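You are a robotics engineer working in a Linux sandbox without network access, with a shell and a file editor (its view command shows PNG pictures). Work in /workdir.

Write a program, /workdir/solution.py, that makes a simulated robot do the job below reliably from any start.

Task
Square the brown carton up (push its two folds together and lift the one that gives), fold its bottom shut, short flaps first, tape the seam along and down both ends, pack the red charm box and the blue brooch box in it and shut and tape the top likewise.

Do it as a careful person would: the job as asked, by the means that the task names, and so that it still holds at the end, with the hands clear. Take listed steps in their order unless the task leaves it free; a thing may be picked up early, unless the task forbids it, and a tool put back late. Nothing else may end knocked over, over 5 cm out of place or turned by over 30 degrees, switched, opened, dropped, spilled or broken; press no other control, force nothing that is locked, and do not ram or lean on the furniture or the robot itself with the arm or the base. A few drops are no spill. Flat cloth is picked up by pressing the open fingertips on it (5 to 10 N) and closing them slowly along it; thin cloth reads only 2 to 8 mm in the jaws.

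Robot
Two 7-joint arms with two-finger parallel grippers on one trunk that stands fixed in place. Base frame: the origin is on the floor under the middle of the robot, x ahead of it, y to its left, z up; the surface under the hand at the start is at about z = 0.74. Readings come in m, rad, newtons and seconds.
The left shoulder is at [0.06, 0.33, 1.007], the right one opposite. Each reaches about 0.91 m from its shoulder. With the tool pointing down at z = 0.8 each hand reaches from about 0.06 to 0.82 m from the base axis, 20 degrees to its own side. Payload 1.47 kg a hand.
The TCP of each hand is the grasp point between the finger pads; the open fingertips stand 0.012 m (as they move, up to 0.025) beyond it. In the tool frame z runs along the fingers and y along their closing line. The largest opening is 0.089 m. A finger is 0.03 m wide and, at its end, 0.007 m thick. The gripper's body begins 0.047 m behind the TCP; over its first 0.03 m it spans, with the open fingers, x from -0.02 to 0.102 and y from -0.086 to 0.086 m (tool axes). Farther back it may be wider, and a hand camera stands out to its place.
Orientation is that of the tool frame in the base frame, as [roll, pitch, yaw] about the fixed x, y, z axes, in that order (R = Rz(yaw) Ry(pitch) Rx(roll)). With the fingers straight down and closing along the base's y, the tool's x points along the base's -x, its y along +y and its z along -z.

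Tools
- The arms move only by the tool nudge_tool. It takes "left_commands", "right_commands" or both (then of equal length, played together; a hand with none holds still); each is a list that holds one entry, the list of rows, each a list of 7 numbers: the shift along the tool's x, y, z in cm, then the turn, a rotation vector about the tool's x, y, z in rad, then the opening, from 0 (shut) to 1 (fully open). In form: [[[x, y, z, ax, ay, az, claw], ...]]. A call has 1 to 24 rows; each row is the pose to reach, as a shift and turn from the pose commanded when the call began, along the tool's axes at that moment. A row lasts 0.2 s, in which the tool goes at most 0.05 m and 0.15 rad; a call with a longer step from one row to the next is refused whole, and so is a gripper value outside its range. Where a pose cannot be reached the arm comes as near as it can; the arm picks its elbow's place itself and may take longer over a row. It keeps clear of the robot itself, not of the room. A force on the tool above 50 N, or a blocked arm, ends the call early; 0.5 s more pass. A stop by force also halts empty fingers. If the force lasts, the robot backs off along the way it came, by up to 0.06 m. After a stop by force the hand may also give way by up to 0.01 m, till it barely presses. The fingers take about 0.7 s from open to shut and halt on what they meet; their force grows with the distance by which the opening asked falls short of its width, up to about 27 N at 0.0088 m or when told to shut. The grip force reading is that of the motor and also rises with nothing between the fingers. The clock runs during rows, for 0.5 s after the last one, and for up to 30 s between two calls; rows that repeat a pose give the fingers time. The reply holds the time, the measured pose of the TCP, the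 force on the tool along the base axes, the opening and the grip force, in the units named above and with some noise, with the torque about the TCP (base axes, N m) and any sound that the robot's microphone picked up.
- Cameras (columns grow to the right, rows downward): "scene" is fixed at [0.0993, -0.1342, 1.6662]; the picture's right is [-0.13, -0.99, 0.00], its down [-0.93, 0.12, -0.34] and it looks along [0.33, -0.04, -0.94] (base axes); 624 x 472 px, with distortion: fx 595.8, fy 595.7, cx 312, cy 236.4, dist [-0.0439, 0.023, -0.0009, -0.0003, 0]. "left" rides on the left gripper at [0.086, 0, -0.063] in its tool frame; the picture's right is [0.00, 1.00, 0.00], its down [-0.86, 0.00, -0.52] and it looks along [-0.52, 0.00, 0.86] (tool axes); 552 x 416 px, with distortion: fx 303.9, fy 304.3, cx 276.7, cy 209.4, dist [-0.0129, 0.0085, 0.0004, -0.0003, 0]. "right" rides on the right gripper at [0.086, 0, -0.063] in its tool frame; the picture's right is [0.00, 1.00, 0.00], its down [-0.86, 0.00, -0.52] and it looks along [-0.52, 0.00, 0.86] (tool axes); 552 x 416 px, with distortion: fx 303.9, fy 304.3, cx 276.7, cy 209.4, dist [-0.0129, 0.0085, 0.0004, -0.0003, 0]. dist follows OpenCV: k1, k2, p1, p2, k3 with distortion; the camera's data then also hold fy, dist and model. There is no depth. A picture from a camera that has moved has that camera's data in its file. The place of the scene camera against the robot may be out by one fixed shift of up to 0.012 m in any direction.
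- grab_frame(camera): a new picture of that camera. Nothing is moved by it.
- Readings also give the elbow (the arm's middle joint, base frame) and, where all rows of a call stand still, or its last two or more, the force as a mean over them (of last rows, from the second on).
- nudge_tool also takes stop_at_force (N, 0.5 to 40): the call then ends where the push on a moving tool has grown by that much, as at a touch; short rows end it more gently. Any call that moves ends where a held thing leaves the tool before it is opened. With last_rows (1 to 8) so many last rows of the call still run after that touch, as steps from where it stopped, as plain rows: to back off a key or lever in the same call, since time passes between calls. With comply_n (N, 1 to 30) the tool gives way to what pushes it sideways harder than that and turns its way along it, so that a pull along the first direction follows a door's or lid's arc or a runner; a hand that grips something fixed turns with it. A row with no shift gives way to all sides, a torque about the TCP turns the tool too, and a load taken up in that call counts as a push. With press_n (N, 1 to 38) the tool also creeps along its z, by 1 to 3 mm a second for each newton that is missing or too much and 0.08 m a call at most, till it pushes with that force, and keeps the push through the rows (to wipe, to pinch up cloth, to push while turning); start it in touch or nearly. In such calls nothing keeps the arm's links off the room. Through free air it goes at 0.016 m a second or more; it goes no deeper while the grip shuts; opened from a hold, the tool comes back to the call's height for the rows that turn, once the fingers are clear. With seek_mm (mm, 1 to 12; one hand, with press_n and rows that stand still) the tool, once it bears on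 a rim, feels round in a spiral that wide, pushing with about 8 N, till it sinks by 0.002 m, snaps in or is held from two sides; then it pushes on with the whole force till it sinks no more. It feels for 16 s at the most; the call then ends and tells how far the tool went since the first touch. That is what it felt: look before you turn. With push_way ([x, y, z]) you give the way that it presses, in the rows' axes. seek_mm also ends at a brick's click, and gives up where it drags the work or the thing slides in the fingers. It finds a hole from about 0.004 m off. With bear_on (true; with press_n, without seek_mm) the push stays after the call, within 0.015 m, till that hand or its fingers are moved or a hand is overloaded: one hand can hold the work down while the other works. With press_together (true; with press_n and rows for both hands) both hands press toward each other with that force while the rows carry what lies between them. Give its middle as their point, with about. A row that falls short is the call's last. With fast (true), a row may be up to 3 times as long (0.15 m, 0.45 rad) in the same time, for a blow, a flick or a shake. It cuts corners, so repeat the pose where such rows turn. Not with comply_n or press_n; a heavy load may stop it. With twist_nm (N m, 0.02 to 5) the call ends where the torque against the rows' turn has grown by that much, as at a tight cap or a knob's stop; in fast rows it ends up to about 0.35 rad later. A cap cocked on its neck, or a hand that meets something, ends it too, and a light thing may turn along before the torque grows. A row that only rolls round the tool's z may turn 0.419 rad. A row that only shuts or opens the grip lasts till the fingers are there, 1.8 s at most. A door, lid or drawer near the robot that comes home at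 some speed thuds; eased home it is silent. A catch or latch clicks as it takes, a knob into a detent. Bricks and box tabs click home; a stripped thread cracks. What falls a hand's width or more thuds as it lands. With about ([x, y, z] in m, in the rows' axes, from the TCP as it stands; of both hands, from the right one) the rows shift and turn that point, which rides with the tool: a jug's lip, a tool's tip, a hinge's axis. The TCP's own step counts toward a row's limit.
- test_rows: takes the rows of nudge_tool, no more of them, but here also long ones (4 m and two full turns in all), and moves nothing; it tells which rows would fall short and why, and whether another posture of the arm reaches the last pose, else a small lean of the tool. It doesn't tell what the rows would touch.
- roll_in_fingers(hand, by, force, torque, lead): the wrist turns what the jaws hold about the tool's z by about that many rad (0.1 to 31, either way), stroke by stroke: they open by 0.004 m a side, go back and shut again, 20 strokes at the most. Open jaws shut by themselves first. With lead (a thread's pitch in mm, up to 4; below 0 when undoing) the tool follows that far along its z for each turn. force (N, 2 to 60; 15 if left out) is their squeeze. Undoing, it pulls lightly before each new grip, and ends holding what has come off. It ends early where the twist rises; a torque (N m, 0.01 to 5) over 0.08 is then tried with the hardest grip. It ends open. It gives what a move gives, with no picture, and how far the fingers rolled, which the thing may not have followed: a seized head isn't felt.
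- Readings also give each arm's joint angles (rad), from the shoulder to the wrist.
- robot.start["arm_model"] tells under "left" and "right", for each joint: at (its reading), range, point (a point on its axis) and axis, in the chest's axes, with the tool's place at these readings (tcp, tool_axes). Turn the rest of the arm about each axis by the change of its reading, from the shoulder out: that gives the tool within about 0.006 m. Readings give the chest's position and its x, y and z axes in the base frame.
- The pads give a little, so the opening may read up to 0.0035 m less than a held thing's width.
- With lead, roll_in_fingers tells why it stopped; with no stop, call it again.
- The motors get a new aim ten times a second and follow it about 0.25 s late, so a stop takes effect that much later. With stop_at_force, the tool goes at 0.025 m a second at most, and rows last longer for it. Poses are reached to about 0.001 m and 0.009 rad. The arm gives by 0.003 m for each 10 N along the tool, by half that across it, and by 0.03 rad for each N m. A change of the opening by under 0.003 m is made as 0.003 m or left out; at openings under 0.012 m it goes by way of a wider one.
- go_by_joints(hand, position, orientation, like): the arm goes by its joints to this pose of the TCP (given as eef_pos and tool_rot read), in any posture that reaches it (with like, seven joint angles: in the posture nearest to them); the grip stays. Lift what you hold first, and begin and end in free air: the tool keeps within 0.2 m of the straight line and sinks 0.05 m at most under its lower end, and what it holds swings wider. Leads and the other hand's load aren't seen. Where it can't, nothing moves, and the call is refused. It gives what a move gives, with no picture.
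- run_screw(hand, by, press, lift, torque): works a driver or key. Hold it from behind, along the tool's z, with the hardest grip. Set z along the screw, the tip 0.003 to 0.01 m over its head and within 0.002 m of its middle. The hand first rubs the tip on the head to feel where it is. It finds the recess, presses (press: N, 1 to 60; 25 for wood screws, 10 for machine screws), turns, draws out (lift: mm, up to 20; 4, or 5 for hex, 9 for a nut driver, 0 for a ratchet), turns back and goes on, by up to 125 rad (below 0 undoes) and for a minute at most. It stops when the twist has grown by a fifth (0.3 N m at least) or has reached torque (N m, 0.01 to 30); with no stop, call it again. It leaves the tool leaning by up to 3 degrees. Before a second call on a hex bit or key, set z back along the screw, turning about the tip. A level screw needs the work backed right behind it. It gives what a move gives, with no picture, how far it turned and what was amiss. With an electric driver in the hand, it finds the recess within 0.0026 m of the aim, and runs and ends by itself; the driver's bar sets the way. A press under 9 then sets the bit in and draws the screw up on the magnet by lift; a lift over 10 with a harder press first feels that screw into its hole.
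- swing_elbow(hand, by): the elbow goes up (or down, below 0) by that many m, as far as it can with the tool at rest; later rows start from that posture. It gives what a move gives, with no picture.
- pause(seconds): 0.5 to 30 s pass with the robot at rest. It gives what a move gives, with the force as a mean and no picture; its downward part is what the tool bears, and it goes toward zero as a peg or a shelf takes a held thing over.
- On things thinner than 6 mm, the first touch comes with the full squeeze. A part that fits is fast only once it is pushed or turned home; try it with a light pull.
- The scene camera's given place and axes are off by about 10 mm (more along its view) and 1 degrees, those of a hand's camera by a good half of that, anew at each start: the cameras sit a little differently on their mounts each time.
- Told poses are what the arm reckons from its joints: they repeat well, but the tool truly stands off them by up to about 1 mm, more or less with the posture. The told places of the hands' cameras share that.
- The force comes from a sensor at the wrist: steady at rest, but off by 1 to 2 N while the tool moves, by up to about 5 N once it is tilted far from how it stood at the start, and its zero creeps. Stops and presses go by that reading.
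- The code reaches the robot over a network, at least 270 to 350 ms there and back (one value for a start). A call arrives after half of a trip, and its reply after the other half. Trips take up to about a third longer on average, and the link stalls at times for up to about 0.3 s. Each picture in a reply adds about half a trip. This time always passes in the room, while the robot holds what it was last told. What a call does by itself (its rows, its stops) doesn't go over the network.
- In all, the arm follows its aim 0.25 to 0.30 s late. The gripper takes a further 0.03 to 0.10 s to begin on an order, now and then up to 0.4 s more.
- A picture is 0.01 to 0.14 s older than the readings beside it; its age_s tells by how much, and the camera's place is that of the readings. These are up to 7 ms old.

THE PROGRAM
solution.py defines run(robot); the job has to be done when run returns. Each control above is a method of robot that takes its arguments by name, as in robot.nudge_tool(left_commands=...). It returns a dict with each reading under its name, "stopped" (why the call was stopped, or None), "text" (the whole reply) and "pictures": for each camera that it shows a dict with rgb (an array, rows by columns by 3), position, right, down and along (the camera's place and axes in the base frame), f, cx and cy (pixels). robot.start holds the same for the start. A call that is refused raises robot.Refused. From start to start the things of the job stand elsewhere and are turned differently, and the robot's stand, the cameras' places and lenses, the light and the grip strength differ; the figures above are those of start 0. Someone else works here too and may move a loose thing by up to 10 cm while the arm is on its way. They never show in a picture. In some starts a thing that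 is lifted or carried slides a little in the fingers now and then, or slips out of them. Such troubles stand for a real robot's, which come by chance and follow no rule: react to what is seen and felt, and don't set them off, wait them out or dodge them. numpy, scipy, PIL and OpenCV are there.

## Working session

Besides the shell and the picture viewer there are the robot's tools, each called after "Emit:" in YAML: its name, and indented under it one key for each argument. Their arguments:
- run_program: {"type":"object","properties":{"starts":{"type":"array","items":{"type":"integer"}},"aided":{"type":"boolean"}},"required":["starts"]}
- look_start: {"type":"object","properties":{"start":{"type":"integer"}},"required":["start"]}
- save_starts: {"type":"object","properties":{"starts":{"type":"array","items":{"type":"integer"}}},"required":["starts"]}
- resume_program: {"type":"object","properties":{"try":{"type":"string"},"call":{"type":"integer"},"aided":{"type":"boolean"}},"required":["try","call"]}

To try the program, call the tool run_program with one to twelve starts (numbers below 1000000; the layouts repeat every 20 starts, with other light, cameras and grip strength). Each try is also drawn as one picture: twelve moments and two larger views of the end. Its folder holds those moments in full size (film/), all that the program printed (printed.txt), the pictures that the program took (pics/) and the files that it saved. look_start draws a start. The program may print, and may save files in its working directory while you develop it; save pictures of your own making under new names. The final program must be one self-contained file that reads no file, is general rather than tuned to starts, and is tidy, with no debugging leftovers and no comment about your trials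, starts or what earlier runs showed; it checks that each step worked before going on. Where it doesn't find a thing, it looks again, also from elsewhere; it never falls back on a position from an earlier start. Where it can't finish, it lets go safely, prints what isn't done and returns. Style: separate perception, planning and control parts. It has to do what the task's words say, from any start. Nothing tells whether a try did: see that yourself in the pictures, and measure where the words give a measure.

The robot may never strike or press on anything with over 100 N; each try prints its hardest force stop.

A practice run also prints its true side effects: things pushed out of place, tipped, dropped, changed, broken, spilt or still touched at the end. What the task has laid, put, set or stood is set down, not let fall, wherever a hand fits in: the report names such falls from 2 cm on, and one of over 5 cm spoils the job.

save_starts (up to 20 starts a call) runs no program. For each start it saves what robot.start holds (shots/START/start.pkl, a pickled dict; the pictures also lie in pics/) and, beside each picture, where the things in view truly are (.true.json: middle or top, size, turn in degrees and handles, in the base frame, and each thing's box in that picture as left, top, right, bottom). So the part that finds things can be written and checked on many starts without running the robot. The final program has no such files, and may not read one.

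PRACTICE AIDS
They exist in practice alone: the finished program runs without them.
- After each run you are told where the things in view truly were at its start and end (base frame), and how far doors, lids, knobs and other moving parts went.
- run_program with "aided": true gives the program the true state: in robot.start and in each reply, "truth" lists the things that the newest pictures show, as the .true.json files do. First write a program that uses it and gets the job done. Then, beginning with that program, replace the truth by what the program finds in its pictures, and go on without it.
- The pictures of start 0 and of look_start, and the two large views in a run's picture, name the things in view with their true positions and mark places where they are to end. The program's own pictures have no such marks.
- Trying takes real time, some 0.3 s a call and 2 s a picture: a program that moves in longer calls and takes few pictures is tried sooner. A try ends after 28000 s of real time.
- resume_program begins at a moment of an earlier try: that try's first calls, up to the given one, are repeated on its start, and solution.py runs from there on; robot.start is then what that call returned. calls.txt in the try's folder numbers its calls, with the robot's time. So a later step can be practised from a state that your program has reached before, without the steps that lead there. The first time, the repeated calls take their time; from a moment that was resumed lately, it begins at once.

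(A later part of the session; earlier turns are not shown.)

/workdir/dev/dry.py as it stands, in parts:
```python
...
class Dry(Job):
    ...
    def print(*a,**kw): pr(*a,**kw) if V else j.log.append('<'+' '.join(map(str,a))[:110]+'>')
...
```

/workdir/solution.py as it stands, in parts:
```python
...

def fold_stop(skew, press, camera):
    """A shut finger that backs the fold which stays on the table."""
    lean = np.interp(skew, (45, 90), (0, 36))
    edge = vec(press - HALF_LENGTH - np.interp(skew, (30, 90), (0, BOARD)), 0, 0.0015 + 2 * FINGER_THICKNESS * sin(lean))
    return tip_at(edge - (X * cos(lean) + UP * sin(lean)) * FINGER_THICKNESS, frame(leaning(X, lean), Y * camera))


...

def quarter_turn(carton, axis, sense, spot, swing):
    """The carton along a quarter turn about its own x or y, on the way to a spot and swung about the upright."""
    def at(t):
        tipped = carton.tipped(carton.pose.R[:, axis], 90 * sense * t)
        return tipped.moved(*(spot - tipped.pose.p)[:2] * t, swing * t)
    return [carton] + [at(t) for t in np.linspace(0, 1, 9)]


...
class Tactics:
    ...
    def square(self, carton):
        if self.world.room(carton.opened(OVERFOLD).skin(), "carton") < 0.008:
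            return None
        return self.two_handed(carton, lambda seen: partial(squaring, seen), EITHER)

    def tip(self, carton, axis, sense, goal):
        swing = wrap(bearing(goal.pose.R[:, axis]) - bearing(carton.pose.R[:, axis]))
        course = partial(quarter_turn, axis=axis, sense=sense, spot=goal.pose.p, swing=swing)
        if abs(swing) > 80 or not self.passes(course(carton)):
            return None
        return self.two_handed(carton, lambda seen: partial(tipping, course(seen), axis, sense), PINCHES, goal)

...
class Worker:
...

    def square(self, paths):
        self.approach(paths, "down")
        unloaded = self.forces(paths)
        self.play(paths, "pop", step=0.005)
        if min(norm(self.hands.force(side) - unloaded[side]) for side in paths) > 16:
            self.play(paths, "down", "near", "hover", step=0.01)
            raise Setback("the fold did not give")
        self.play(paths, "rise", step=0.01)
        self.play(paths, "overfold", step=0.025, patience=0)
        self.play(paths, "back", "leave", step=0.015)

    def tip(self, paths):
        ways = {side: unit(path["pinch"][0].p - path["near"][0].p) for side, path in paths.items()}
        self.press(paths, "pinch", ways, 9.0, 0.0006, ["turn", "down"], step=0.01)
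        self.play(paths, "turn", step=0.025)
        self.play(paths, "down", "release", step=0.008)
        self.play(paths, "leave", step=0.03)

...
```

Emit:
run_program:
  starts: [35,27,22,33,25,28,29,30,36,40,41,43]
  aided: true

```text
start 35: the program ran to its end; ended at 217 s after 127 calls; force stops 0; side effects: order brooch on the floor; picture: runs/058_start35/film.png
truly, at the start (base frame, m): brown carton middle [0.447, -0.182, 0.742], turned -95.0 degrees; red charm box middle [0.649, 0.037, 0.755], turned -127.0 degrees; brown carton inside top [0.403, -0.179, 0.818], turned -95.0 degrees; blue brooch box middle [0.405, 0.05, 0.757], turned 0.0 degrees; brown carton back bottom flap middle [0.346, -0.324, 0.751], turned to 0.0 degrees (shut 90.0, open 0.0); brown carton back wall middle [0.435, -0.332, 0.751], turned to 178.0 degrees (shut 90.0, open 0.0); brown carton front bottom flap middle [0.359, -0.175, 0.742], turned to 0.0 degrees (shut 90.0, open 0.0); brown carton left bottom flap middle [0.365, -0.145, 0.748], turned to 0.0 degrees (shut 90.0, open 0.0); brown carton left wall middle [0.45, -0.152, 0.748], turned to 2.0 degrees (shut 90.0, open 0.0); brown carton back top flap middle [0.523, -0.339, 0.751], turned to 0.0 degrees (shut 90.0, open 0.0); brown carton left top flap middle [0.535, -0.16, 0.748], turned to 0.0 degrees (shut 90.0, open 0.0); brown carton front top flap middle [0.536, -0.19, 0.742], turned to 0.0 degrees (shut 90.0, open 0.0); carton leaflet middle [0.757, -0.269, 0.873], turned -91.0 degrees; red tape gun middle [0.463, -0.548, 0.769], turned 4.0 degrees
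truly, at the end (base frame, m): brown carton middle [0.501, -0.004, 0.742], turned -103.0 degrees; red charm box middle [0.675, 0.072, 0.755], turned -149.0 degrees; brown carton inside top [0.458, 0.005, 0.818], turned -103.0 degrees; blue brooch box middle [0.298, 0.239, 0.017], turned -124.0 degrees; brown carton left bottom flap middle [0.427, 0.05, 0.776], turned to 1.4 degrees (shut 90.0, open 0.0); brown carton back bottom flap middle [0.385, -0.118, 0.808], turned to 0.0 degrees (shut 90.0, open 0.0); red tape gun middle [0.463, -0.548, 0.769], turned 4.0 degrees; brown carton left wall middle [0.51, 0.032, 0.777], turned to 24.6 degrees (shut 90.0, open 0.0); brown carton back wall middle [0.472, -0.138, 0.808], turned to 155.4 degrees (shut 90.0, open 0.0); brown carton front bottom flap middle [0.415, 0.015, 0.742], turned to 0.0 degrees (shut 90.0, open 0.0)
truly, parts that move: brown carton back bottom flap turns from 90 (shut) to 0 (open) degrees: 0 at the start, 0 to 0 on the way, 0 at the end; brown carton back wall turns from 90 (shut) to 0 (open) degrees: 178 at the start, 106 to 178 on the way, 155.4 at the end; brown carton front bottom flap turns from 90 (shut) to 0 (open) degrees: 0 at the start, 0 to 0 on the way, 0 at the end; brown carton left bottom flap turns from 90 (shut) to 0 (open) degrees: 0 at the start, 0 to 1.4 on the way, 1.4 at the end; brown carton left wall turns from 90 (shut) to 0 (open) degrees: 2 at the start, 2 to 74 on the way, 24.6 at the end; brown carton back top flap turns from 90 (shut) to 0 (open) degrees: 0 at the start, 0 to 0.5 on the way, 0.5 at the end; brown carton left top flap turns from 90 (shut) to 0 (open) degrees: 0 at the start, 0 to 0.5 on the way, 0.5 at the end; brown carton front top flap turns from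 90 (shut) to 0 (open) degrees: 0 at the start, 0 to 0 on the way, 0 at the end
Could not square the carton up yet: the carton is not square
Could not square the carton up yet: the hands have no room at the carton
Could not square the carton up yet: the hands have no room at the carton
Could not square the carton up yet: the hands have no room at the carton
Could not square the carton up yet: the hands have no room at the carton
end #127 t=204 real 354

start 27: the program ran to its end; ended at 210 s after 133 calls; force stops 0; side effects: none; picture: runs/058_start27/film.png
truly, at the start (base frame, m): brown carton middle [0.53, -0.108, 0.742], turned -94.0 degrees; red charm box middle [0.533, 0.141, 0.755], turned 62.0 degrees; brown carton inside top [0.485, -0.104, 0.818], turned -94.0 degrees; blue brooch box middle [0.403, 0.087, 0.757], turned 12.0 degrees; brown carton back bottom flap middle [0.431, -0.251, 0.751], turned to 0.0 degrees (shut 90.0, open 0.0); brown carton front bottom flap middle [0.441, -0.101, 0.742], turned to 0.0 degrees (shut 90.0, open 0.0); brown carton left bottom flap middle [0.447, -0.071, 0.748], turned to 0.0 degrees (shut 90.0, open 0.0); brown carton back wall middle [0.519, -0.257, 0.751], turned to 178.0 degrees (shut 90.0, open 0.0); brown carton left wall middle [0.532, -0.078, 0.748], turned to 2.0 degrees (shut 90.0, open 0.0); brown carton back top flap middle [0.608, -0.264, 0.751], turned to 0.0 degrees (shut 90.0, open 0.0); brown carton front top flap middle [0.619, -0.114, 0.742], turned to 0.0 degrees (shut 90.0, open 0.0); brown carton left top flap middle [0.617, -0.084, 0.748], turned to 0.0 degrees (shut 90.0, open 0.0); red tape gun middle [0.562, -0.443, 0.769], turned 7.0 degrees; carton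 leaflet middle [0.778, -0.107, 0.873], turned -80.0 degrees
truly, at the end (base frame, m): brown carton middle [0.491, 0.056, 0.742], turned -97.0 degrees; red charm box middle [0.534, 0.184, 0.755], turned 83.0 degrees; brown carton inside top [0.447, 0.061, 0.818], turned -97.0 degrees; blue brooch box middle [0.424, 0.212, 0.757], turned -6.0 degrees; brown carton left bottom flap middle [0.411, 0.103, 0.776], turned to 0.6 degrees (shut 90.0, open 0.0); brown carton left wall middle [0.495, 0.093, 0.776], turned to 24.0 degrees (shut 90.0, open 0.0); brown carton back bottom flap middle [0.387, -0.069, 0.807], turned to 0.0 degrees (shut 90.0, open 0.0)
truly, parts that move: brown carton back bottom flap turns from 90 (shut) to 0 (open) degrees: 0 at the start, 0 to 0 on the way, 0 at the end; brown carton front bottom flap turns from 90 (shut) to 0 (open) degrees: 0 at the start, 0 to 0 on the way, 0 at the end; brown carton left bottom flap turns from 90 (shut) to 0 (open) degrees: 0 at the start, 0 to 0.6 on the way, 0.6 at the end; brown carton back wall turns from 90 (shut) to 0 (open) degrees: 178 at the start, 104.6 to 178 on the way, 156 at the end; brown carton left wall turns from 90 (shut) to 0 (open) degrees: 2 at the start, 2 to 75.4 on the way, 24 at the end; brown carton back top flap turns from 90 (shut) to 0 (open) degrees: 0 at the start, 0 to 0 on the way, -0 at the end; brown carton front top flap turns from 90 (shut) to 0 (open) degrees: 0 at the start, 0 to 0 on the way, 0 at the end; brown carton left top flap turns from 90 (shut) to 0 (open) degrees: 0 at the start, 0 to 0 on the way, 0 at the end
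Could not square the carton up yet: the carton is not square
Could not square the carton up yet: the hands have no room at the carton
Could not square the carton up yet: the hands have no room at the carton
Could not square the carton up yet: the hands have no room at the carton
Could not square the carton up yet: the hands have no room at the carton
end #133 t=199 real 290

start 22: the program ran to its end; ended at 1312 s after 729 calls; force stops 0; side effects: none; picture: runs/058_start22/film.png
truly, at the start (base frame, m): brown carton middle [0.363, -0.117, 0.742], turned -71.0 degrees; red charm box middle [0.615, 0.036, 0.755], turned 85.0 degrees; brown carton inside top [0.321, -0.131, 0.818], turned -71.0 degrees; blue brooch box middle [0.484, 0.072, 0.757], turned -131.0 degrees; brown carton back wall middle [0.412, -0.259, 0.751], turned to 178.0 degrees (shut 90.0, open 0.0); brown carton back bottom flap middle [0.327, -0.287, 0.751], turned to 0.0 degrees (shut 90.0, open 0.0); brown carton back top flap middle [0.496, -0.23, 0.751], turned to 0.0 degrees (shut 90.0, open 0.0); brown carton front bottom flap middle [0.279, -0.145, 0.742], turned to 0.0 degrees (shut 90.0, open 0.0); brown carton left wall middle [0.354, -0.088, 0.748], turned to 2.0 degrees (shut 90.0, open 0.0); brown carton left bottom flap middle [0.273, -0.116, 0.748], turned to 0.0 degrees (shut 90.0, open 0.0); brown carton front top flap middle [0.447, -0.088, 0.742], turned to 0.0 degrees (shut 90.0, open 0.0); brown carton left top flap middle [0.434, -0.061, 0.748], turned to 0.0 degrees (shut 90.0, open 0.0); red tape gun middle [0.389, -0.503, 0.769], turned -1.0 degrees; carton leaflet middle [0.713, -0.245, 0.873], turned -94.0 degrees
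truly, at the end (base frame, m): brown carton middle [0.357, -0.127, 0.792], turned 40.0 degrees; red tape gun middle [0.385, -0.497, 0.769], turned 0.0 degrees; brown carton front top flap middle [0.382, -0.157, 0.843], turned to 90.1 degrees (shut 90.0, open 0.0); brown carton right top flap middle [0.463, -0.142, 0.839], turned to 89.9 degrees (shut 90.0, open 0.0)
truly, parts that move: brown carton back wall turns from 90 (shut) to 0 (open) degrees: 178 at the start, 45 to 178 on the way, 92.6 at the end; brown carton back bottom flap turns from 90 (shut) to 0 (open) degrees: 0 at the start, -2.2 to 90.3 on the way, 90 at the end; brown carton back top flap turns from 90 (shut) to 0 (open) degrees: 0 at the start, -2.2 to 90.3 on the way, 90.2 at the end; brown carton front bottom flap turns from 90 (shut) to 0 (open) degrees: 0 at the start, -0.2 to 90.7 on the way, 90.2 at the end; brown carton left wall turns from 90 (shut) to 0 (open) degrees: 2 at the start, 2 to 135 on the way, 87.4 at the end; brown carton left bottom flap turns from 90 (shut) to 0 (open) degrees: 0 at the start, 0 to 129.2 on the way, 89.9 at the end; brown carton front top flap turns from 90 (shut) to 0 (open) degrees: 0 at the start, -1.4 to 90.3 on the way, 90.1 at the end; brown carton left top flap turns from 90 (shut) to 0 (open) degrees: 0 at the start, 0 to 129.2 on the way, 89.9 at the end
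Could not take the tape gun yet: the tape gun has moved
Could not take the tape gun yet: the tape gun has moved
Could not take the tape gun yet: the tape gun has moved
Could not take the tape gun yet: the tape gun has moved
end #729 t=1310 real 1961

start 33: the program ran to its end; ended at 225 s after 137 calls; force stops 0; side effects: none; picture: runs/058_start33/film.png
truly, at the start (base frame, m): brown carton middle [0.456, -0.121, 0.742], turned -80.0 degrees; red charm box middle [0.556, 0.121, 0.755], turned 121.0 degrees; brown carton inside top [0.412, -0.129, 0.818], turned -80.0 degrees; blue brooch box middle [0.359, 0.096, 0.757], turned 169.0 degrees; brown carton back wall middle [0.482, -0.269, 0.751], turned to 178.0 degrees (shut 90.0, open 0.0); brown carton back bottom flap middle [0.395, -0.285, 0.751], turned to 0.0 degrees (shut 90.0, open 0.0); brown carton back top flap middle [0.57, -0.253, 0.751], turned to 0.0 degrees (shut 90.0, open 0.0); brown carton left wall middle [0.45, -0.092, 0.748], turned to 2.0 degrees (shut 90.0, open 0.0); brown carton front bottom flap middle [0.368, -0.137, 0.742], turned to 0.0 degrees (shut 90.0, open 0.0); brown carton front top flap middle [0.543, -0.106, 0.742], turned to 0.0 degrees (shut 90.0, open 0.0); brown carton left bottom flap middle [0.367, -0.107, 0.748], turned to 0.0 degrees (shut 90.0, open 0.0); brown carton left top flap middle [0.534, -0.077, 0.748], turned to 0.0 degrees (shut 90.0, open 0.0); red tape gun middle [0.468, -0.461, 0.769], turned 3.0 degrees; carton leaflet middle [0.752, -0.096, 0.873], turned -88.0 degrees
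truly, at the end (base frame, m): brown carton middle [0.454, 0.061, 0.742], turned -97.0 degrees; red charm box middle [0.575, 0.178, 0.755], turned 83.0 degrees; brown carton inside top [0.41, 0.066, 0.818], turned -97.0 degrees; blue brooch box middle [0.364, 0.219, 0.757], turned 174.0 degrees; brown carton left bottom flap middle [0.374, 0.109, 0.778], turned to 0.6 degrees (shut 90.0, open 0.0); brown carton left wall middle [0.458, 0.099, 0.779], turned to 26.2 degrees (shut 90.0, open 0.0); brown carton back bottom flap middle [0.35, -0.062, 0.812], turned to 0.0 degrees (shut 90.0, open 0.0); red tape gun middle [0.468, -0.461, 0.769], turned 3.0 degrees; brown carton back wall middle [0.438, -0.073, 0.812], turned to 153.8 degrees (shut 90.0, open 0.0); brown carton left top flap middle [0.543, 0.089, 0.779], turned to 0.0 degrees (shut 90.0, open 0.0); brown carton front bottom flap middle [0.366, 0.071, 0.742], turned to 0.0 degrees (shut 90.0, open 0.0)
truly, parts that move: brown carton back wall turns from 90 (shut) to 0 (open) degrees: 178 at the start, 101.7 to 178 on the way, 153.8 at the end; brown carton back bottom flap turns from 90 (shut) to 0 (open) degrees: 0 at the start, 0 to 0 on the way, 0 at the end; brown carton back top flap turns from 90 (shut) to 0 (open) degrees: 0 at the start, 0 to 0.5 on the way, 0.5 at the end; brown carton left wall turns from 90 (shut) to 0 (open) degrees: 2 at the start, 2 to 78.3 on the way, 26.2 at the end; brown carton front bottom flap turns from 90 (shut) to 0 (open) degrees: 0 at the start, 0 to 0 on the way, 0 at the end; brown carton front top flap turns from 90 (shut) to 0 (open) degrees: 0 at the start, 0 to 0 on the way, 0 at the end; brown carton left bottom flap turns from 90 (shut) to 0 (open) degrees: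 0 at the start, 0 to 0.6 on the way, 0.6 at the end; brown carton left top flap turns from 90 (shut) to 0 (open) degrees: 0 at the start, 0 to 0 on the way, 0 at the end
Could not square the carton up yet: the carton is not square
Could not square the carton up yet: the hands have no room at the carton
Could not square the carton up yet: the hands have no room at the carton
Could not square the carton up yet: the hands have no room at the carton
Could not square the carton up yet: the hands have no room at the carton
end #137 t=213 real 364

start 25: the program ran to its end; ended at 220 s after 132 calls; force stops 0; side effects: none; picture: runs/058_start25/film.png
truly, at the start (base frame, m): brown carton middle [0.524, 0.029, 0.742], turned -59.0 degrees; red charm box middle [0.627, 0.24, 0.755], turned 77.0 degrees; brown carton inside top [0.486, 0.006, 0.818], turned -59.0 degrees; blue brooch box middle [0.431, 0.202, 0.757], turned -111.0 degrees; brown carton back bottom flap middle [0.524, -0.145, 0.751], turned to 0.0 degrees (shut 90.0, open 0.0); brown carton front bottom flap middle [0.448, -0.016, 0.742], turned to 0.0 degrees (shut 90.0, open 0.0); brown carton left bottom flap middle [0.436, 0.012, 0.748], turned to 0.0 degrees (shut 90.0, open 0.0); brown carton back wall middle [0.601, -0.1, 0.751], turned to 178.0 degrees (shut 90.0, open 0.0); brown carton left wall middle [0.509, 0.055, 0.748], turned to 2.0 degrees (shut 90.0, open 0.0); brown carton left top flap middle [0.582, 0.098, 0.748], turned to 0.0 degrees (shut 90.0, open 0.0); red tape gun middle [0.563, -0.372, 0.769], turned 6.0 degrees; brown carton front top flap middle [0.601, 0.074, 0.742], turned to 0.0 degrees (shut 90.0, open 0.0); brown carton back top flap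 middle [0.677, -0.055, 0.751], turned to 0.0 degrees (shut 90.0, open 0.0)
truly, at the end (base frame, m): brown carton middle [0.535, 0.164, 0.742], turned -92.0 degrees; red charm box middle [0.629, 0.292, 0.755], turned 86.0 degrees; brown carton inside top [0.49, 0.166, 0.818], turned -92.0 degrees; blue brooch box middle [0.432, 0.301, 0.757], turned -92.0 degrees; brown carton left bottom flap middle [0.452, 0.207, 0.781], turned to 0.1 degrees (shut 90.0, open 0.0); brown carton back bottom flap middle [0.441, 0.036, 0.816], turned to 0.0 degrees (shut 90.0, open 0.0); brown carton left wall middle [0.536, 0.204, 0.781], turned to 28.0 degrees (shut 90.0, open 0.0); brown carton back wall middle [0.53, 0.032, 0.816], turned to 152.0 degrees (shut 90.0, open 0.0)
truly, parts that move: brown carton back bottom flap turns from 90 (shut) to 0 (open) degrees: 0 at the start, 0 to 0 on the way, 0 at the end; brown carton front bottom flap turns from 90 (shut) to 0 (open) degrees: 0 at the start, 0 to 0.1 on the way, 0 at the end; brown carton left bottom flap turns from 90 (shut) to 0 (open) degrees: 0 at the start, 0 to 0.1 on the way, 0.1 at the end; brown carton back wall turns from 90 (shut) to 0 (open) degrees: 178 at the start, 98.8 to 178 on the way, 152 at the end; brown carton left wall turns from 90 (shut) to 0 (open) degrees: 2 at the start, 2 to 81.2 on the way, 28 at the end; brown carton left top flap turns from 90 (shut) to 0 (open) degrees: 0 at the start, 0 to 0.3 on the way, 0.3 at the end; brown carton front top flap turns from 90 (shut) to 0 (open) degrees: 0 at the start, 0 to 0 on the way, 0 at the end; brown carton back top flap turns from 90 (shut) to 0 (open) degrees: 0 at the start, 0 to 0 on the way, 0 at the end
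Could not square the carton up yet: the carton is not square
Could not square the carton up yet: the hands have no room at the carton
Could not square the carton up yet: the hands have no room at the carton
Could not square the carton up yet: the hands have no room at the carton
Could not square the carton up yet: the hands have no room at the carton
end #132 t=208 real 333

start 28: the program ran to its end; ended at 222 s after 131 calls; force stops 0; side effects: order brooch on the floor; picture: runs/058_start28/film.png
truly, at the start (base frame, m): brown carton middle [0.466, -0.007, 0.742], turned -120.0 degrees; red charm box middle [0.63, 0.189, 0.755], turned -105.0 degrees; brown carton inside top [0.428, 0.016, 0.818], turned -120.0 degrees; blue brooch box middle [0.429, 0.218, 0.757], turned -57.0 degrees; brown carton back wall middle [0.39, -0.136, 0.751], turned to 178.0 degrees (shut 90.0, open 0.0); brown carton back top flap middle [0.467, -0.181, 0.751], turned to 0.0 degrees (shut 90.0, open 0.0); brown carton back bottom flap middle [0.314, -0.091, 0.751], turned to 0.0 degrees (shut 90.0, open 0.0); brown carton front top flap middle [0.543, -0.052, 0.742], turned to 0.0 degrees (shut 90.0, open 0.0); brown carton left top flap middle [0.555, -0.024, 0.748], turned to 0.0 degrees (shut 90.0, open 0.0); brown carton left wall middle [0.482, 0.019, 0.748], turned to 2.0 degrees (shut 90.0, open 0.0); brown carton front bottom flap middle [0.39, 0.038, 0.742], turned to 0.0 degrees (shut 90.0, open 0.0); brown carton left bottom flap middle [0.408, 0.062, 0.748], turned to 0.0 degrees (shut 90.0, open 0.0); red tape gun middle [0.451, -0.38, 0.769], turned 4.0 degrees; carton leaflet middle [0.754, -0.138, 0.873], turned -90.0 degrees
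truly, at the end (base frame, m): brown carton middle [0.518, 0.182, 0.742], turned -105.0 degrees; red charm box middle [0.66, 0.278, 0.755], turned -105.0 degrees; brown carton inside top [0.475, 0.193, 0.818], turned -105.0 degrees; brown carton back bottom flap middle [0.397, 0.076, 0.813], turned to 0.0 degrees (shut 90.0, open 0.0); brown carton left bottom flap middle [0.446, 0.241, 0.779], turned to 0.8 degrees (shut 90.0, open 0.0); brown carton back wall middle [0.483, 0.053, 0.813], turned to 153.1 degrees (shut 90.0, open 0.0); red tape gun middle [0.451, -0.38, 0.769], turned 4.0 degrees; brown carton left wall middle [0.528, 0.219, 0.779], turned to 26.9 degrees (shut 90.0, open 0.0); brown carton front bottom flap middle [0.432, 0.205, 0.742], turned to 0.0 degrees (shut 90.0, open 0.0)
truly, parts that move: brown carton back wall turns from 90 (shut) to 0 (open) degrees: 178 at the start, 101 to 178 on the way, 153.1 at the end; brown carton back top flap turns from 90 (shut) to 0 (open) degrees: 0 at the start, 0 to 0.5 on the way, 0.5 at the end; brown carton back bottom flap turns from 90 (shut) to 0 (open) degrees: 0 at the start, 0 to 0 on the way, 0 at the end; brown carton front top flap turns from 90 (shut) to 0 (open) degrees: 0 at the start, 0 to 0 on the way, 0 at the end; brown carton left top flap turns from 90 (shut) to 0 (open) degrees: 0 at the start, 0 to 0.5 on the way, 0.5 at the end; brown carton left wall turns from 90 (shut) to 0 (open) degrees: 2 at the start, 2 to 79 on the way, 26.9 at the end; brown carton front bottom flap turns from 90 (shut) to 0 (open) degrees: 0 at the start, 0 to 0 on the way, 0 at the end; brown carton left bottom flap turns from 90 (shut) to 0 (open) degrees: 0 at the start, 0 to 0.8 on the way, 0.8 at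 the end
Could not square the carton up yet: the carton is not square
Could not square the carton up yet: the hands have no room at the carton
Could not square the carton up yet: the hands have no room at the carton
Could not square the carton up yet: the hands have no room at the carton
Could not square the carton up yet: the hands have no room at the carton
end #131 t=211 real 357

start 29: the program ran to its end; ended at 1338 s after 723 calls; force stops 0; side effects: none; picture: runs/058_start29/film.png
truly, at the start (base frame, m): brown carton middle [0.436, -0.104, 0.742], turned -100.0 degrees; red charm box middle [0.484, 0.108, 0.755], turned -163.0 degrees; brown carton inside top [0.392, -0.096, 0.818], turned -100.0 degrees; blue brooch box middle [0.372, 0.112, 0.757], turned 60.0 degrees; brown carton back wall middle [0.409, -0.252, 0.751], turned to 178.0 degrees (shut 90.0, open 0.0); brown carton back bottom flap middle [0.321, -0.236, 0.751], turned to 0.0 degrees (shut 90.0, open 0.0); brown carton back top flap middle [0.496, -0.268, 0.751], turned to 0.0 degrees (shut 90.0, open 0.0); brown carton left wall middle [0.441, -0.075, 0.748], turned to 2.0 degrees (shut 90.0, open 0.0); brown carton front bottom flap middle [0.348, -0.089, 0.742], turned to 0.0 degrees (shut 90.0, open 0.0); brown carton front top flap middle [0.523, -0.12, 0.742], turned to 0.0 degrees (shut 90.0, open 0.0); brown carton left bottom flap middle [0.357, -0.06, 0.748], turned to 0.0 degrees (shut 90.0, open 0.0); brown carton left top flap middle [0.525, -0.09, 0.748], turned to 0.0 degrees (shut 90.0, open 0.0); red tape gun middle [0.502, -0.469, 0.769], turned 12.0 degrees; carton leaflet middle [0.764, -0.152, 0.873], turned -83.0 degrees
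truly, at the end (base frame, m): brown carton middle [0.45, -0.179, 0.792], turned -130.0 degrees; brown carton left top flap middle [0.435, -0.081, 0.839], turned to 90.0 degrees (shut 90.0, open 0.0); brown carton back top flap middle [0.358, -0.109, 0.843], turned to 90.3 degrees (shut 90.0, open 0.0); brown carton left wall middle [0.459, -0.051, 0.792], turned to 87.4 degrees (shut 90.0, open 0.0); red tape gun middle [0.497, -0.47, 0.769], turned 14.0 degrees; brown carton back wall middle [0.329, -0.085, 0.792], turned to 92.6 degrees (shut 90.0, open 0.0); brown carton front top flap middle [0.421, -0.155, 0.843], turned to 90.3 degrees (shut 90.0, open 0.0)
truly, parts that move: brown carton back wall turns from 90 (shut) to 0 (open) degrees: 178 at the start, 45 to 178 on the way, 92.6 at the end; brown carton back bottom flap turns from 90 (shut) to 0 (open) degrees: 0 at the start, -2.3 to 90.7 on the way, 90.1 at the end; brown carton back top flap turns from 90 (shut) to 0 (open) degrees: 0 at the start, -2.3 to 90.7 on the way, 90.3 at the end; brown carton left wall turns from 90 (shut) to 0 (open) degrees: 2 at the start, 2 to 135 on the way, 87.4 at the end; brown carton front bottom flap turns from 90 (shut) to 0 (open) degrees: 0 at the start, -0.1 to 90.3 on the way, 90.1 at the end; brown carton front top flap turns from 90 (shut) to 0 (open) degrees: 0 at the start, -1.7 to 90.3 on the way, 90.3 at the end; brown carton left bottom flap turns from 90 (shut) to 0 (open) degrees: 0 at the start, 0 to 128.7 on the way, 89.7 at the end; brown carton left top flap turns from 90 (shut) to 0 (open) degrees: 0 at the start, 0 to 128.6 on the way, 90 at the end
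Could not take the tape gun yet: the tape gun has moved
Could not take the tape gun yet: the tape gun has moved
Could not pack the red box yet: the red box has moved
end #723 t=1336 real 1986

start 30: the program ran to its end; ended at 215 s after 133 calls; force stops 0; side effects: none; picture: runs/058_start30/film.png
truly, at the start (base frame, m): brown carton middle [0.574, -0.146, 0.742], turned -86.0 degrees; red charm box middle [0.607, 0.099, 0.755], turned -118.0 degrees; brown carton inside top [0.53, -0.149, 0.818], turned -86.0 degrees; blue brooch box middle [0.48, 0.111, 0.757], turned -8.0 degrees; brown carton back bottom flap middle [0.498, -0.302, 0.751], turned to 0.0 degrees (shut 90.0, open 0.0); brown carton front bottom flap middle [0.486, -0.153, 0.742], turned to 0.0 degrees (shut 90.0, open 0.0); brown carton left bottom flap middle [0.487, -0.122, 0.748], turned to 0.0 degrees (shut 90.0, open 0.0); brown carton back wall middle [0.586, -0.295, 0.751], turned to 178.0 degrees (shut 90.0, open 0.0); brown carton left wall middle [0.572, -0.116, 0.748], turned to 2.0 degrees (shut 90.0, open 0.0); brown carton back top flap middle [0.675, -0.288, 0.751], turned to 0.0 degrees (shut 90.0, open 0.0); brown carton front top flap middle [0.663, -0.139, 0.742], turned to 0.0 degrees (shut 90.0, open 0.0); brown carton left top flap middle [0.657, -0.109, 0.748], turned to 0.0 degrees (shut 90.0, open 0.0); red tape gun middle [0.559, -0.473, 0.769], turned 6.0 degrees; carton leaflet middle [0.821, -0.101, 0.873], turned -91.0 degrees
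truly, at the end (base frame, m): brown carton middle [0.545, 0.04, 0.742], turned -103.0 degrees; red charm box middle [0.621, 0.159, 0.755], turned -103.0 degrees; brown carton inside top [0.502, 0.05, 0.818], turned -103.0 degrees; blue brooch box middle [0.504, 0.201, 0.757], turned -13.0 degrees; brown carton left bottom flap middle [0.471, 0.095, 0.774], turned to 0.0 degrees (shut 90.0, open 0.0); brown carton back bottom flap middle [0.428, -0.075, 0.804], turned to 0.0 degrees (shut 90.0, open 0.0); brown carton left wall middle [0.553, 0.076, 0.774], turned to 22.7 degrees (shut 90.0, open 0.0)
truly, parts that move: brown carton back bottom flap turns from 90 (shut) to 0 (open) degrees: 0 at the start, 0 to 0 on the way, 0 at the end; brown carton front bottom flap turns from 90 (shut) to 0 (open) degrees: 0 at the start, 0 to 0 on the way, 0 at the end; brown carton left bottom flap turns from 90 (shut) to 0 (open) degrees: 0 at the start, 0 to 0 on the way, 0 at the end; brown carton back wall turns from 90 (shut) to 0 (open) degrees: 178 at the start, 106.2 to 178 on the way, 157.3 at the end; brown carton left wall turns from 90 (shut) to 0 (open) degrees: 2 at the start, 2 to 73.8 on the way, 22.7 at the end; brown carton back top flap turns from 90 (shut) to 0 (open) degrees: 0 at the start, 0 to 0 on the way, 0 at the end; brown carton front top flap turns from 90 (shut) to 0 (open) degrees: 0 at the start, 0 to 0 on the way, -0 at the end; brown carton left top flap turns from 90 (shut) to 0 (open) degrees: 0 at the start, 0 to 0.1 on the way, 0.1 at the end
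Could not square the carton up yet: the carton is not square
Could not square the carton up yet: the hands have no room at the carton
Could not square the carton up yet: the hands have no room at the carton
Could not square the carton up yet: the hands have no room at the carton
Could not square the carton up yet: the hands have no room at the carton
end #133 t=205 real 330

start 36: the program ran to its end; ended at 1142 s after 636 calls; force stops 0; side effects: none; picture: runs/058_start36/film.png
truly, at the start (base frame, m): brown carton middle [0.481, -0.127, 0.742], turned -79.0 degrees; red charm box middle [0.568, 0.12, 0.755], turned -103.0 degrees; brown carton inside top [0.438, -0.136, 0.818], turned -79.0 degrees; blue brooch box middle [0.411, 0.075, 0.757], turned -149.0 degrees; brown carton back bottom flap middle [0.424, -0.292, 0.751], turned to 0.0 degrees (shut 90.0, open 0.0); brown carton back wall middle [0.511, -0.274, 0.751], turned to 178.0 degrees (shut 90.0, open 0.0); brown carton front bottom flap middle [0.394, -0.145, 0.742], turned to 0.0 degrees (shut 90.0, open 0.0); brown carton left bottom flap middle [0.392, -0.115, 0.748], turned to 0.0 degrees (shut 90.0, open 0.0); brown carton left wall middle [0.475, -0.098, 0.748], turned to 2.0 degrees (shut 90.0, open 0.0); brown carton back top flap middle [0.598, -0.257, 0.751], turned to 0.0 degrees (shut 90.0, open 0.0); red tape gun middle [0.533, -0.453, 0.769], turned 5.0 degrees; brown carton front top flap middle [0.568, -0.11, 0.742], turned to 0.0 degrees (shut 90.0, open 0.0); brown carton left top flap middle [0.559, -0.081, 0.748], turned to 0.0 degrees (shut 90.0, open 0.0)
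truly, at the end (base frame, m): brown carton middle [0.521, -0.32, 0.792], turned -159.0 degrees; brown carton right top flap middle [0.426, -0.273, 0.839], turned to 89.9 degrees (shut 90.0, open 0.0); brown carton front top flap middle [0.508, -0.285, 0.843], turned to 90.3 degrees (shut 90.0, open 0.0); brown carton right wall middle [0.391, -0.287, 0.792], turned to 87.4 degrees (shut 90.0, open 0.0); brown carton back top flap middle [0.474, -0.215, 0.843], turned to 90.1 degrees (shut 90.0, open 0.0)
truly, parts that move: brown carton back bottom flap turns from 90 (shut) to 0 (open) degrees: 0 at the start, -0.6 to 90.7 on the way, 90 at the end; brown carton back wall turns from 90 (shut) to 0 (open) degrees: 178 at the start, 45 to 178 on the way, 92.6 at the end; brown carton front bottom flap turns from 90 (shut) to 0 (open) degrees: 0 at the start, -2.3 to 90.3 on the way, 90 at the end; brown carton left bottom flap turns from 90 (shut) to 0 (open) degrees: 0 at the start, 0 to 127.1 on the way, 89.7 at the end; brown carton left wall turns from 90 (shut) to 0 (open) degrees: 2 at the start, 2 to 135 on the way, 87.4 at the end; brown carton back top flap turns from 90 (shut) to 0 (open) degrees: 0 at the start, -0.5 to 90.1 on the way, 90.1 at the end; brown carton front top flap turns from 90 (shut) to 0 (open) degrees: 0 at the start, -2.3 to 90.3 on the way, 90.3 at the end; brown carton left top flap turns from 90 (shut) to 0 (open) degrees: 0 at the start, 0 to 126.7 on the way, 89.9 at the end
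end #636 t=1141 real 1800

start 40: the program ran to its end; ended at 188 s after 125 calls; force stops 0; side effects: none; picture: runs/058_start40/film.png
truly, at the start (base frame, m): brown carton middle [0.413, -0.212, 0.742], turned -109.0 degrees; red charm box middle [0.511, 0.015, 0.755], turned 173.0 degrees; brown carton inside top [0.371, -0.198, 0.818], turned -109.0 degrees; blue brooch box middle [0.338, -0.003, 0.757], turned 3.0 degrees; red tape gun middle [0.385, -0.551, 0.769], turned 1.0 degrees; brown carton back top flap middle [0.449, -0.383, 0.751], turned to 0.0 degrees (shut 90.0, open 0.0); brown carton back wall middle [0.364, -0.354, 0.751], turned to 178.0 degrees (shut 90.0, open 0.0); brown carton back bottom flap middle [0.28, -0.326, 0.751], turned to 0.0 degrees (shut 90.0, open 0.0); brown carton front top flap middle [0.497, -0.241, 0.742], turned to 0.0 degrees (shut 90.0, open 0.0); brown carton left top flap middle [0.503, -0.211, 0.748], turned to 0.0 degrees (shut 90.0, open 0.0); carton leaflet middle [0.668, -0.22, 0.873], turned -88.0 degrees; brown carton left wall middle [0.423, -0.184, 0.748], turned to 2.0 degrees (shut 90.0, open 0.0); brown carton left bottom flap middle [0.342, -0.157, 0.748], turned to 0.0 degrees (shut 90.0, open 0.0); brown carton front bottom flap middle [0.329, -0.184, 0.742], turned to 0.0 degrees (shut 90.0, open 0.0)
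truly, at the end (base frame, m): brown carton middle [0.421, -0.03, 0.742], turned -100.0 degrees; red charm box middle [0.537, 0.116, 0.755], turned 170.0 degrees; brown carton inside top [0.377, -0.022, 0.818], turned -100.0 degrees; blue brooch box middle [0.369, 0.129, 0.757], turned -10.0 degrees; brown carton left bottom flap middle [0.344, 0.023, 0.778], turned to 0.8 degrees (shut 90.0, open 0.0); brown carton left wall middle [0.428, 0.008, 0.778], turned to 26.0 degrees (shut 90.0, open 0.0); red tape gun middle [0.385, -0.551, 0.769], turned 1.0 degrees; brown carton back bottom flap middle [0.309, -0.146, 0.811], turned to 0.0 degrees (shut 90.0, open 0.0); brown carton back wall middle [0.396, -0.162, 0.811], turned to 154.0 degrees (shut 90.0, open 0.0); brown carton left top flap middle [0.511, -0.007, 0.778], turned to 0.0 degrees (shut 90.0, open 0.0); brown carton front bottom flap middle [0.334, -0.013, 0.742], turned to 0.0 degrees (shut 90.0, open 0.0)
truly, parts that move: brown carton back top flap turns from 90 (shut) to 0 (open) degrees: 0 at the start, 0 to 0.5 on the way, 0.5 at the end; brown carton back wall turns from 90 (shut) to 0 (open) degrees: 178 at the start, 100.9 to 178 on the way, 154 at the end; brown carton back bottom flap turns from 90 (shut) to 0 (open) degrees: 0 at the start, 0 to 0 on the way, 0 at the end; brown carton front top flap turns from 90 (shut) to 0 (open) degrees: 0 at the start, 0 to 0 on the way, 0 at the end; brown carton left top flap turns from 90 (shut) to 0 (open) degrees: 0 at the start, 0 to 0 on the way, 0 at the end; brown carton left wall turns from 90 (shut) to 0 (open) degrees: 2 at the start, 2 to 79.1 on the way, 26 at the end; brown carton left bottom flap turns from 90 (shut) to 0 (open) degrees: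 0 at the start, 0 to 0.8 on the way, 0.8 at the end; brown carton front bottom flap turns from 90 (shut) to 0 (open) degrees: 0 at the start, 0 to 0 on the way, 0 at the end
Could not square the carton up yet: the carton is not square
Could not square the carton up yet: the hands have no room at the carton
Could not square the carton up yet: the hands have no room at the carton
Could not square the carton up yet: the hands have no room at the carton
Could not square the carton up yet: the hands have no room at the carton
end #125 t=178 real 297

start 41: the program ran to its end; ended at 219 s after 134 calls; force stops 0; side effects: none; picture: runs/058_start41/film.png
truly, at the start (base frame, m): brown carton middle [0.572, -0.11, 0.742], turned -91.0 degrees; red charm box middle [0.637, 0.117, 0.755], turned 106.0 degrees; brown carton inside top [0.528, -0.11, 0.818], turned -91.0 degrees; blue brooch box middle [0.495, 0.1, 0.757], turned -98.0 degrees; brown carton back bottom flap middle [0.48, -0.258, 0.751], turned to 0.0 degrees (shut 90.0, open 0.0); brown carton front bottom flap middle [0.483, -0.109, 0.742], turned to 0.0 degrees (shut 90.0, open 0.0); brown carton left bottom flap middle [0.488, -0.079, 0.748], turned to 0.0 degrees (shut 90.0, open 0.0); brown carton back wall middle [0.569, -0.26, 0.751], turned to 178.0 degrees (shut 90.0, open 0.0); brown carton left wall middle [0.573, -0.08, 0.748], turned to 2.0 degrees (shut 90.0, open 0.0); brown carton back top flap middle [0.658, -0.262, 0.751], turned to 0.0 degrees (shut 90.0, open 0.0); brown carton left top flap middle [0.658, -0.082, 0.748], turned to 0.0 degrees (shut 90.0, open 0.0); brown carton front top flap middle [0.661, -0.112, 0.742], turned to 0.0 degrees (shut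 90.0, open 0.0)
truly, at the end (base frame, m): brown carton middle [0.611, 0.016, 0.742], turned -104.0 degrees; red charm box middle [0.647, 0.148, 0.755], turned 80.0 degrees; brown carton inside top [0.567, 0.027, 0.819], turned -104.0 degrees; blue brooch box middle [0.491, 0.166, 0.757], turned -60.0 degrees; brown carton left bottom flap middle [0.538, 0.074, 0.778], turned to 1.0 degrees (shut 90.0, open 0.0); brown carton back bottom flap middle [0.491, -0.092, 0.812], turned to 0.0 degrees (shut 90.0, open 0.0)
truly, parts that move: brown carton back bottom flap turns from 90 (shut) to 0 (open) degrees: 0 at the start, 0 to 0 on the way, 0 at the end; brown carton front bottom flap turns from 90 (shut) to 0 (open) degrees: 0 at the start, 0 to 0 on the way, -0 at the end; brown carton left bottom flap turns from 90 (shut) to 0 (open) degrees: 0 at the start, 0 to 1 on the way, 1 at the end; brown carton back wall turns from 90 (shut) to 0 (open) degrees: 178 at the start, 101.5 to 178 on the way, 153.9 at the end; brown carton left wall turns from 90 (shut) to 0 (open) degrees: 2 at the start, 2 to 78.5 on the way, 26.1 at the end; brown carton back top flap turns from 90 (shut) to 0 (open) degrees: 0 at the start, 0 to 0.5 on the way, 0.5 at the end; brown carton left top flap turns from 90 (shut) to 0 (open) degrees: 0 at the start, 0 to 0 on the way, -0 at the end; brown carton front top flap turns from 90 (shut) to 0 (open) degrees: 0 at the start, 0 to 0 on the way, 0 at the end
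Could not square the carton up yet: the carton is not square
Could not square the carton up yet: the hands have no room at the carton
Could not square the carton up yet: the hands have no room at the carton
Could not square the carton up yet: the hands have no room at the carton
Could not square the carton up yet: the hands have no room at the carton
end #134 t=208 real 345

start 43: the program ran to its end; ended at 1241 s after 696 calls; force stops 0; side effects: none; picture: runs/058_start43/film.png
truly, at the start (base frame, m): brown carton middle [0.545, -0.128, 0.742], turned -96.0 degrees; red charm box middle [0.623, 0.004, 0.755], turned -94.0 degrees; brown carton inside top [0.501, -0.124, 0.818], turned -96.0 degrees; blue brooch box middle [0.608, 0.129, 0.757], turned 67.0 degrees; brown carton back bottom flap middle [0.442, -0.269, 0.751], turned to 0.0 degrees (shut 90.0, open 0.0); brown carton back wall middle [0.53, -0.277, 0.751], turned to 178.0 degrees (shut 90.0, open 0.0); brown carton back top flap middle [0.619, -0.286, 0.751], turned to 0.0 degrees (shut 90.0, open 0.0); brown carton front bottom flap middle [0.457, -0.119, 0.742], turned to 0.0 degrees (shut 90.0, open 0.0); brown carton left bottom flap middle [0.463, -0.09, 0.748], turned to 0.0 degrees (shut 90.0, open 0.0); brown carton left wall middle [0.548, -0.098, 0.748], turned to 2.0 degrees (shut 90.0, open 0.0); red tape gun middle [0.543, -0.492, 0.769], turned -1.0 degrees; brown carton front top flap middle [0.633, -0.137, 0.742], turned to 0.0 degrees (shut 90.0, open 0.0); brown carton left top flap middle [0.632, -0.106, 0.748], turned to 0.0 degrees (shut 90.0, open 0.0); carton leaflet middle [0.875, -0.236, 0.873], turned -96.0 degrees
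truly, at the end (base frame, m): brown carton middle [0.584, -0.128, 0.792], turned 160.0 degrees; brown carton right top flap middle [0.543, -0.03, 0.839], turned to 90.0 degrees (shut 90.0, open 0.0); brown carton back top flap middle [0.617, -0.017, 0.843], turned to 90.3 degrees (shut 90.0, open 0.0); brown carton right wall middle [0.507, -0.018, 0.792], turned to 87.4 degrees (shut 90.0, open 0.0)
truly, parts that move: brown carton back bottom flap turns from 90 (shut) to 0 (open) degrees: 0 at the start, -2.3 to 90.3 on the way, 90.1 at the end; brown carton back wall turns from 90 (shut) to 0 (open) degrees: 178 at the start, 45 to 178 on the way, 92.6 at the end; brown carton back top flap turns from 90 (shut) to 0 (open) degrees: 0 at the start, -2.2 to 90.3 on the way, 90.3 at the end; brown carton front bottom flap turns from 90 (shut) to 0 (open) degrees: 0 at the start, -0.9 to 90.7 on the way, 90.1 at the end; brown carton left bottom flap turns from 90 (shut) to 0 (open) degrees: 0 at the start, 0 to 135.8 on the way, 89.7 at the end; brown carton left wall turns from 90 (shut) to 0 (open) degrees: 2 at the start, 2 to 135 on the way, 87.4 at the end; brown carton front top flap turns from 90 (shut) to 0 (open) degrees: 0 at the start, -1.6 to 90.3 on the way, 90.3 at the end; brown carton left top flap turns from 90 (shut) to 0 (open) degrees: 0 at the start, 0 to 127.3 on the way, 90 at the end
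Could not pack the blue box yet: stopped in row 7 (left hand): the held thing left the tool; the commanded pose is now the measure
Could not pack the blue box yet: the blue box has moved
end #696 t=1239 real 1883
```

```bash
cd /workdir; sed -n 1,40p runs/058_start35/log.txt | cut -c1-200; cat dev/qq.py; git log --oneline 2>/dev/null | head -5; ls /workdir /workdir/runs/052_start15 | head -60
```

```text
[0] find the things #0 t=0 real 0 cpu 0
[1] square the carton up #55 t=90 real 110 cpu 5
   #64 at carton cost 0.40 {'l': (-1, (0.14, 0.095), 0, -90), 'r': (1, (0.14, 0.095), 0, 90)} err -1,-1,-0/0.1 -> 451,-248,-105 sk2 
   #68 last carton s0.82 d2
     #73 bear l 6.3/7.0 in 3 by 6 o0.0 
     #76 bear r 6.2/7.0 in 1 by 1 o0.0 
   #85 see 450,-249,-105 sk2  s0.96 err -2,-0,-0/-0.8 | sk2  @471,-176
   #94 at carton cost 0.54 {'l': (-1, 1), 'r': (1, 1)} err -2,-1,-0/-1.0 
   #98 last carton s0.73 d2
   #103 nudge_tool  heard: thud
   #112 see 485,-71,-103 sk25  s0.96 err -0,-1,-0/0.0 | sk25  @501,-4
   #112 see red box s0.60 err -12,-12,0/22.1 up [0. 0. 1.] at [0.663 0.06 ] -37
   #112 see blue box s0.00 err 107,-188,740/-55.5 up [0. 0. 1.] at [0.405 0.051] 91
Could not square the carton up yet: the carton is not square
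   #115 see 485,-71,-103 sk25  s0.95 err -0,-1,-0/0.0 | sk25  @501,-4
   #115 see red box s0.70 err -11,-9,0/18.8 up [0. 0. 1.] at [0.664 0.063] -40
   #115 see blue box s0.00 err 107,-188,740/-55.5 up [0. 0. 1.] at [0.405 0.051] 91
Could not square the carton up yet: the hands have no room at the carton
   #118 see 485,-71,-103 sk25  s0.95 err -0,-1,-0/0.0 | sk25  @501,-4
   #118 see red box s0.88 err -8,-5,0/14.5 up [0. 0. 1.] at [0.667 0.067] -44
   #118 see blue box s0.00 err 107,-188,740/-55.5 up [0. 0. 1.] at [0.405 0.051] 91
Could not square the carton up yet: the hands have no room at the carton
   #121 see 485,-71,-103 sk25  s0.95 err -0,-1,-0/0.0 | sk25  @501,-4
   #121 see red box s0.92 err -6,-3,0/9.7 up [0. 0. 1.] at [0.669 0.069] -49
   #121 see blue box s0.00 err 107,-188,740/-55.5 up [0. 0. 1.] at [0.405 0.051] 91
Could not square the carton up yet: the hands have no room at the carton
   #124 see 485,-71,-103 sk25  s0.95 err -0,-1,-0/0.0 | sk25  @501,-4
   #124 see red box s0.96 err -2,-0,0/4.3 up [0. 0. 1.] at [0.673 0.072] -55
   #124 see blue box s0.00 err 107,-188,740/-55.5 up [0. 0. 1.] at [0.405 0.051] 91
Could not square the carton up yet: the hands have no room at the carton
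   #127 see 485,-71,-103 sk25  s0.96 err -0,-1,-0/0.0 | sk25  @501,-4
   #127 see red box s1.00 err -1,1,0/1.8 up [0. 0. 1.] at [0.674 0.073] -57
   #127 see blue box s0.00 err 107,-188,740/-55.5 up [0. 0. 1.] at [0.405 0.051] 91
end #127 t=204 real 354
import sys,numpy as np
# qq.py run a b
r,a,b=sys.argv[1],int(sys.argv[2]),int(sys.argv[3])
for l in open('/workdir/runs/%s/q.txt'%r):
    w=l.split()
    if a<=int(w[0])<=b:
        x=np.array(w[2:],float); print(w[0],w[1][:5],'L F',x[7:10].round(1),'o%.1f'%(x[10]*1000),' R F',x[18:21].round(1),'o%.1f'%(x[21]*1000))
/workdir:
dev
exp
pics
runs
shots
solution.py
src
start0
view

/workdir/runs/052_start15:
calls.txt
film
film.png
log.txt
odd.txt
pics
printed.txt
q.txt
solution.py
state_01.pkl
v0017.pkl
v0021.pkl
v0026.pkl
v0030.pkl
v0035.pkl
v0041.pkl
v0045.pkl
v0049.pkl
v0052.pkl
v0053.pkl
v0054.pkl
v0060.pkl
v0061.pkl
v0062.pkl
v0078.pkl
v0079.pkl
v0080.pkl
v0086.pkl
v0087.pkl
v0088.pkl
v0112.pkl
v0113.pkl
v0114.pkl
v0115.pkl
v0116.pkl
v0117.pkl
v0118.pkl
v0119.pkl
v0120.pkl
v0121.pkl
v0122.pkl
v0123.pkl
v0124.pkl
v0125.pkl
v0126.pkl
v0127.pkl
v0128.pkl
```

```bash
cd /workdir; python3 dev/qq.py 058_start35 98 105; echo; grep -n "last carton\|^\[" runs/058_start22/log.txt | head -5;  python3 - <<'E'
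import re
s=open('runs/052_start20/solution.py').read()
i=s.index('def fold_stop'); j=s.index('def quarter_turn'); print(s[i:j])
i=s.index('    def square(self, paths)'); j=s.index('    def tip(self, paths)'); print(s[i:j])
E
```

```text
98 grab_ L F [0.3 0.5 0. ] o0.0  R F [0.1 0.1 0. ] o44.5
99 nudge L F [ 0.1  0.8 -0.1] o0.0  R F [ 0.1 -0.3 -0.1] o44.5
100 pause L F [0.2 0.9 0. ] o0.0  R F [ 0.  -0.2  0. ] o44.5
101 nudge L F [4.  8.6 2.6] o0.0  R F [-3.  -9.   1.8] o46.1
102 nudge L F [1.3 7.4 0.7] o0.0  R F [-2.2 -6.9  2.9] o89.6
103 nudge L F [ 0.   1.5 -0.1] o0.0  R F [-0.5 -0.4  0.1] o88.7
104 nudge L F [0.1 1.4 0. ] o0.0  R F [-0.2  0.2  0.2] o88.7
105 go_by L F [ 0.2  1.3 -0.2] o0.0  R F [-0.3  0.1  0.3] o88.7

1:[0] find the things #0 t=0 real 0 cpu 1
2:[1] square the carton up #55 t=88 real 109 cpu 5
4:   #70 last carton s0.69 d4
9:   #103 last carton s0.73 d3
11:[2] turn its bottom up #118 t=204 real 313 cpu 17
def fold_stop(skew, press, camera):
    """A shut finger that backs the fold which stays on the table."""
    lean = np.interp(skew, (45, 90), (0, 36))
    edge = vec(press - HALF_LENGTH - np.interp(skew, (30, 90), (0, BOARD)), 0, 0.0015 + 2 * FINGER_THICKNESS * sin(lean))
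    return tip_at(edge - (X * cos(lean) + UP * sin(lean)) * FINGER_THICKNESS, frame(leaning(X, lean), Y * camera))


def fold_lifter(skew, press, camera, grip=0.5):
    """Half-open jaws that lift the other fold with one pad and come to sit astride it."""
    wall, span = X * cos(skew) + UP * sin(skew), grip * JAW_SPAN
    fold = vec(HALF_LENGTH, 0, BOARD) + 2 * HALF_WIDTH * wall
    if skew >= 85:
        lean = (180 - skew) / 2
        pad = fold + BOARD * (UP + X * (1 + cos(skew)) / sin(skew)) - wall * (span * sin(lean) / sin(skew) + press)
    else:
        lean, depth = np.interp(skew, (10, 60, 85), (20, 40, 47)), np.interp(skew, (2, 10, 45, 75), (-4, 0, 15, 24))
        slope = max(skew, 90 - lean)
        pad = fold + BOARD * np.cross(Y, wall) - depth / 1000 * (X * cos(slope) + UP * sin(slope)) - X * press
    return tip_at(pad + (UP * sin(lean) - X * cos(lean)) * span / 2, frame(leaning(-X, lean), Y * camera), grip)


def squaring(carton, deepest, role, camera):
    """Push the folds together while one is lifted, then fold past square, for the card springs back."""
    origin = level_frame(carton, TABLE).carry(Pose(-X * HALF_WIDTH * cos(carton.skew), np.eye(3)))
    hand = fold_lifter if role > 0 else fold_stop
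    steps = ((2, 0.004), (8, 0.012), (12, 0.016), (20, 0.011), (30, 0.004)), ((45, 0.002), (60, 0.001), (75, 0.001))
    ready = hand(np.clip(carton.skew, 2, 80), -0.008, camera)
    near = ready.shifted(-ready.R[:, 2] * np.interp(carton.skew, (2, 30), (0.02, 0.05)))
    pop, rise = ([hand(skew, press, camera) for skew, press in part if skew > carton.skew - 3] for part in steps)
    rise.append(hand(90, 0.0, camera))
    if role > 0:
        pin = [hand(92, 0.006, camera)]
        clear = pin * 2
        overfold = [hand(skew, np.interp(skew, (100, 125), (0.006, 0.003)), camera) for skew in np.linspace(99, deepest, 7)]
        back = [hand(skew, 0.002, camera) for skew in np.linspace(deepest, 84, 6)[1:]]
        leave = [back[-1].shifted((X + UP) * d) for d in (0.008, 0.07)]
    else:
        pin = rise[-1:]
        clear = [rise[-1].shifted(by) for by in ((UP - X) * 0.03, vec(-0.13, 0, 0.17))]
        overfold, back, leave = clear[-1:] * 7, clear[-1:] * 5, clear[-1:] * 2
    return located(origin, hover=[near.shifted(UP * 0.08)], near=[near], down=[ready], pop=pop or [ready], rise=rise,
                   pin=pin, clear=clear, overfold=overfold, back=back, leave=leave)



    def square(self, paths):
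        self.approach(paths, "near", "down")
        unloaded = self.forces(paths)
        self.play(paths, "pop", step=0.005)
        if min(norm(self.hands.force(side) - unloaded[side]) for side in paths) > 16:
            self.play(paths, "down", "near", "hover", step=0.01)
            raise Setback("the fold did not give")
        self.play(paths, "rise", step=0.01)
        self.play(paths, "pin", step=0.005)
        lifter = max(paths, key=lambda side: self.hands.aim[side].p[2])
        self.hands.bear({lifter: -UP}, 15.0, unloaded, 0.0006)
        extra = self.hands.aim[lifter].p - paths[lifter]["pin"][0].p
        for stage, shares in (("clear", (1, 1)), ("overfold", (1, 0.7, 0.4, 0.2, 0, 0, 0))):
            paths[lifter][stage] = [pose.shifted(extra * share) for pose, share in zip(paths[lifter][stage], shares)]
        self.play(paths, "clear")
        self.play(paths, "overfold", "back", "leave", step=0.015)
```

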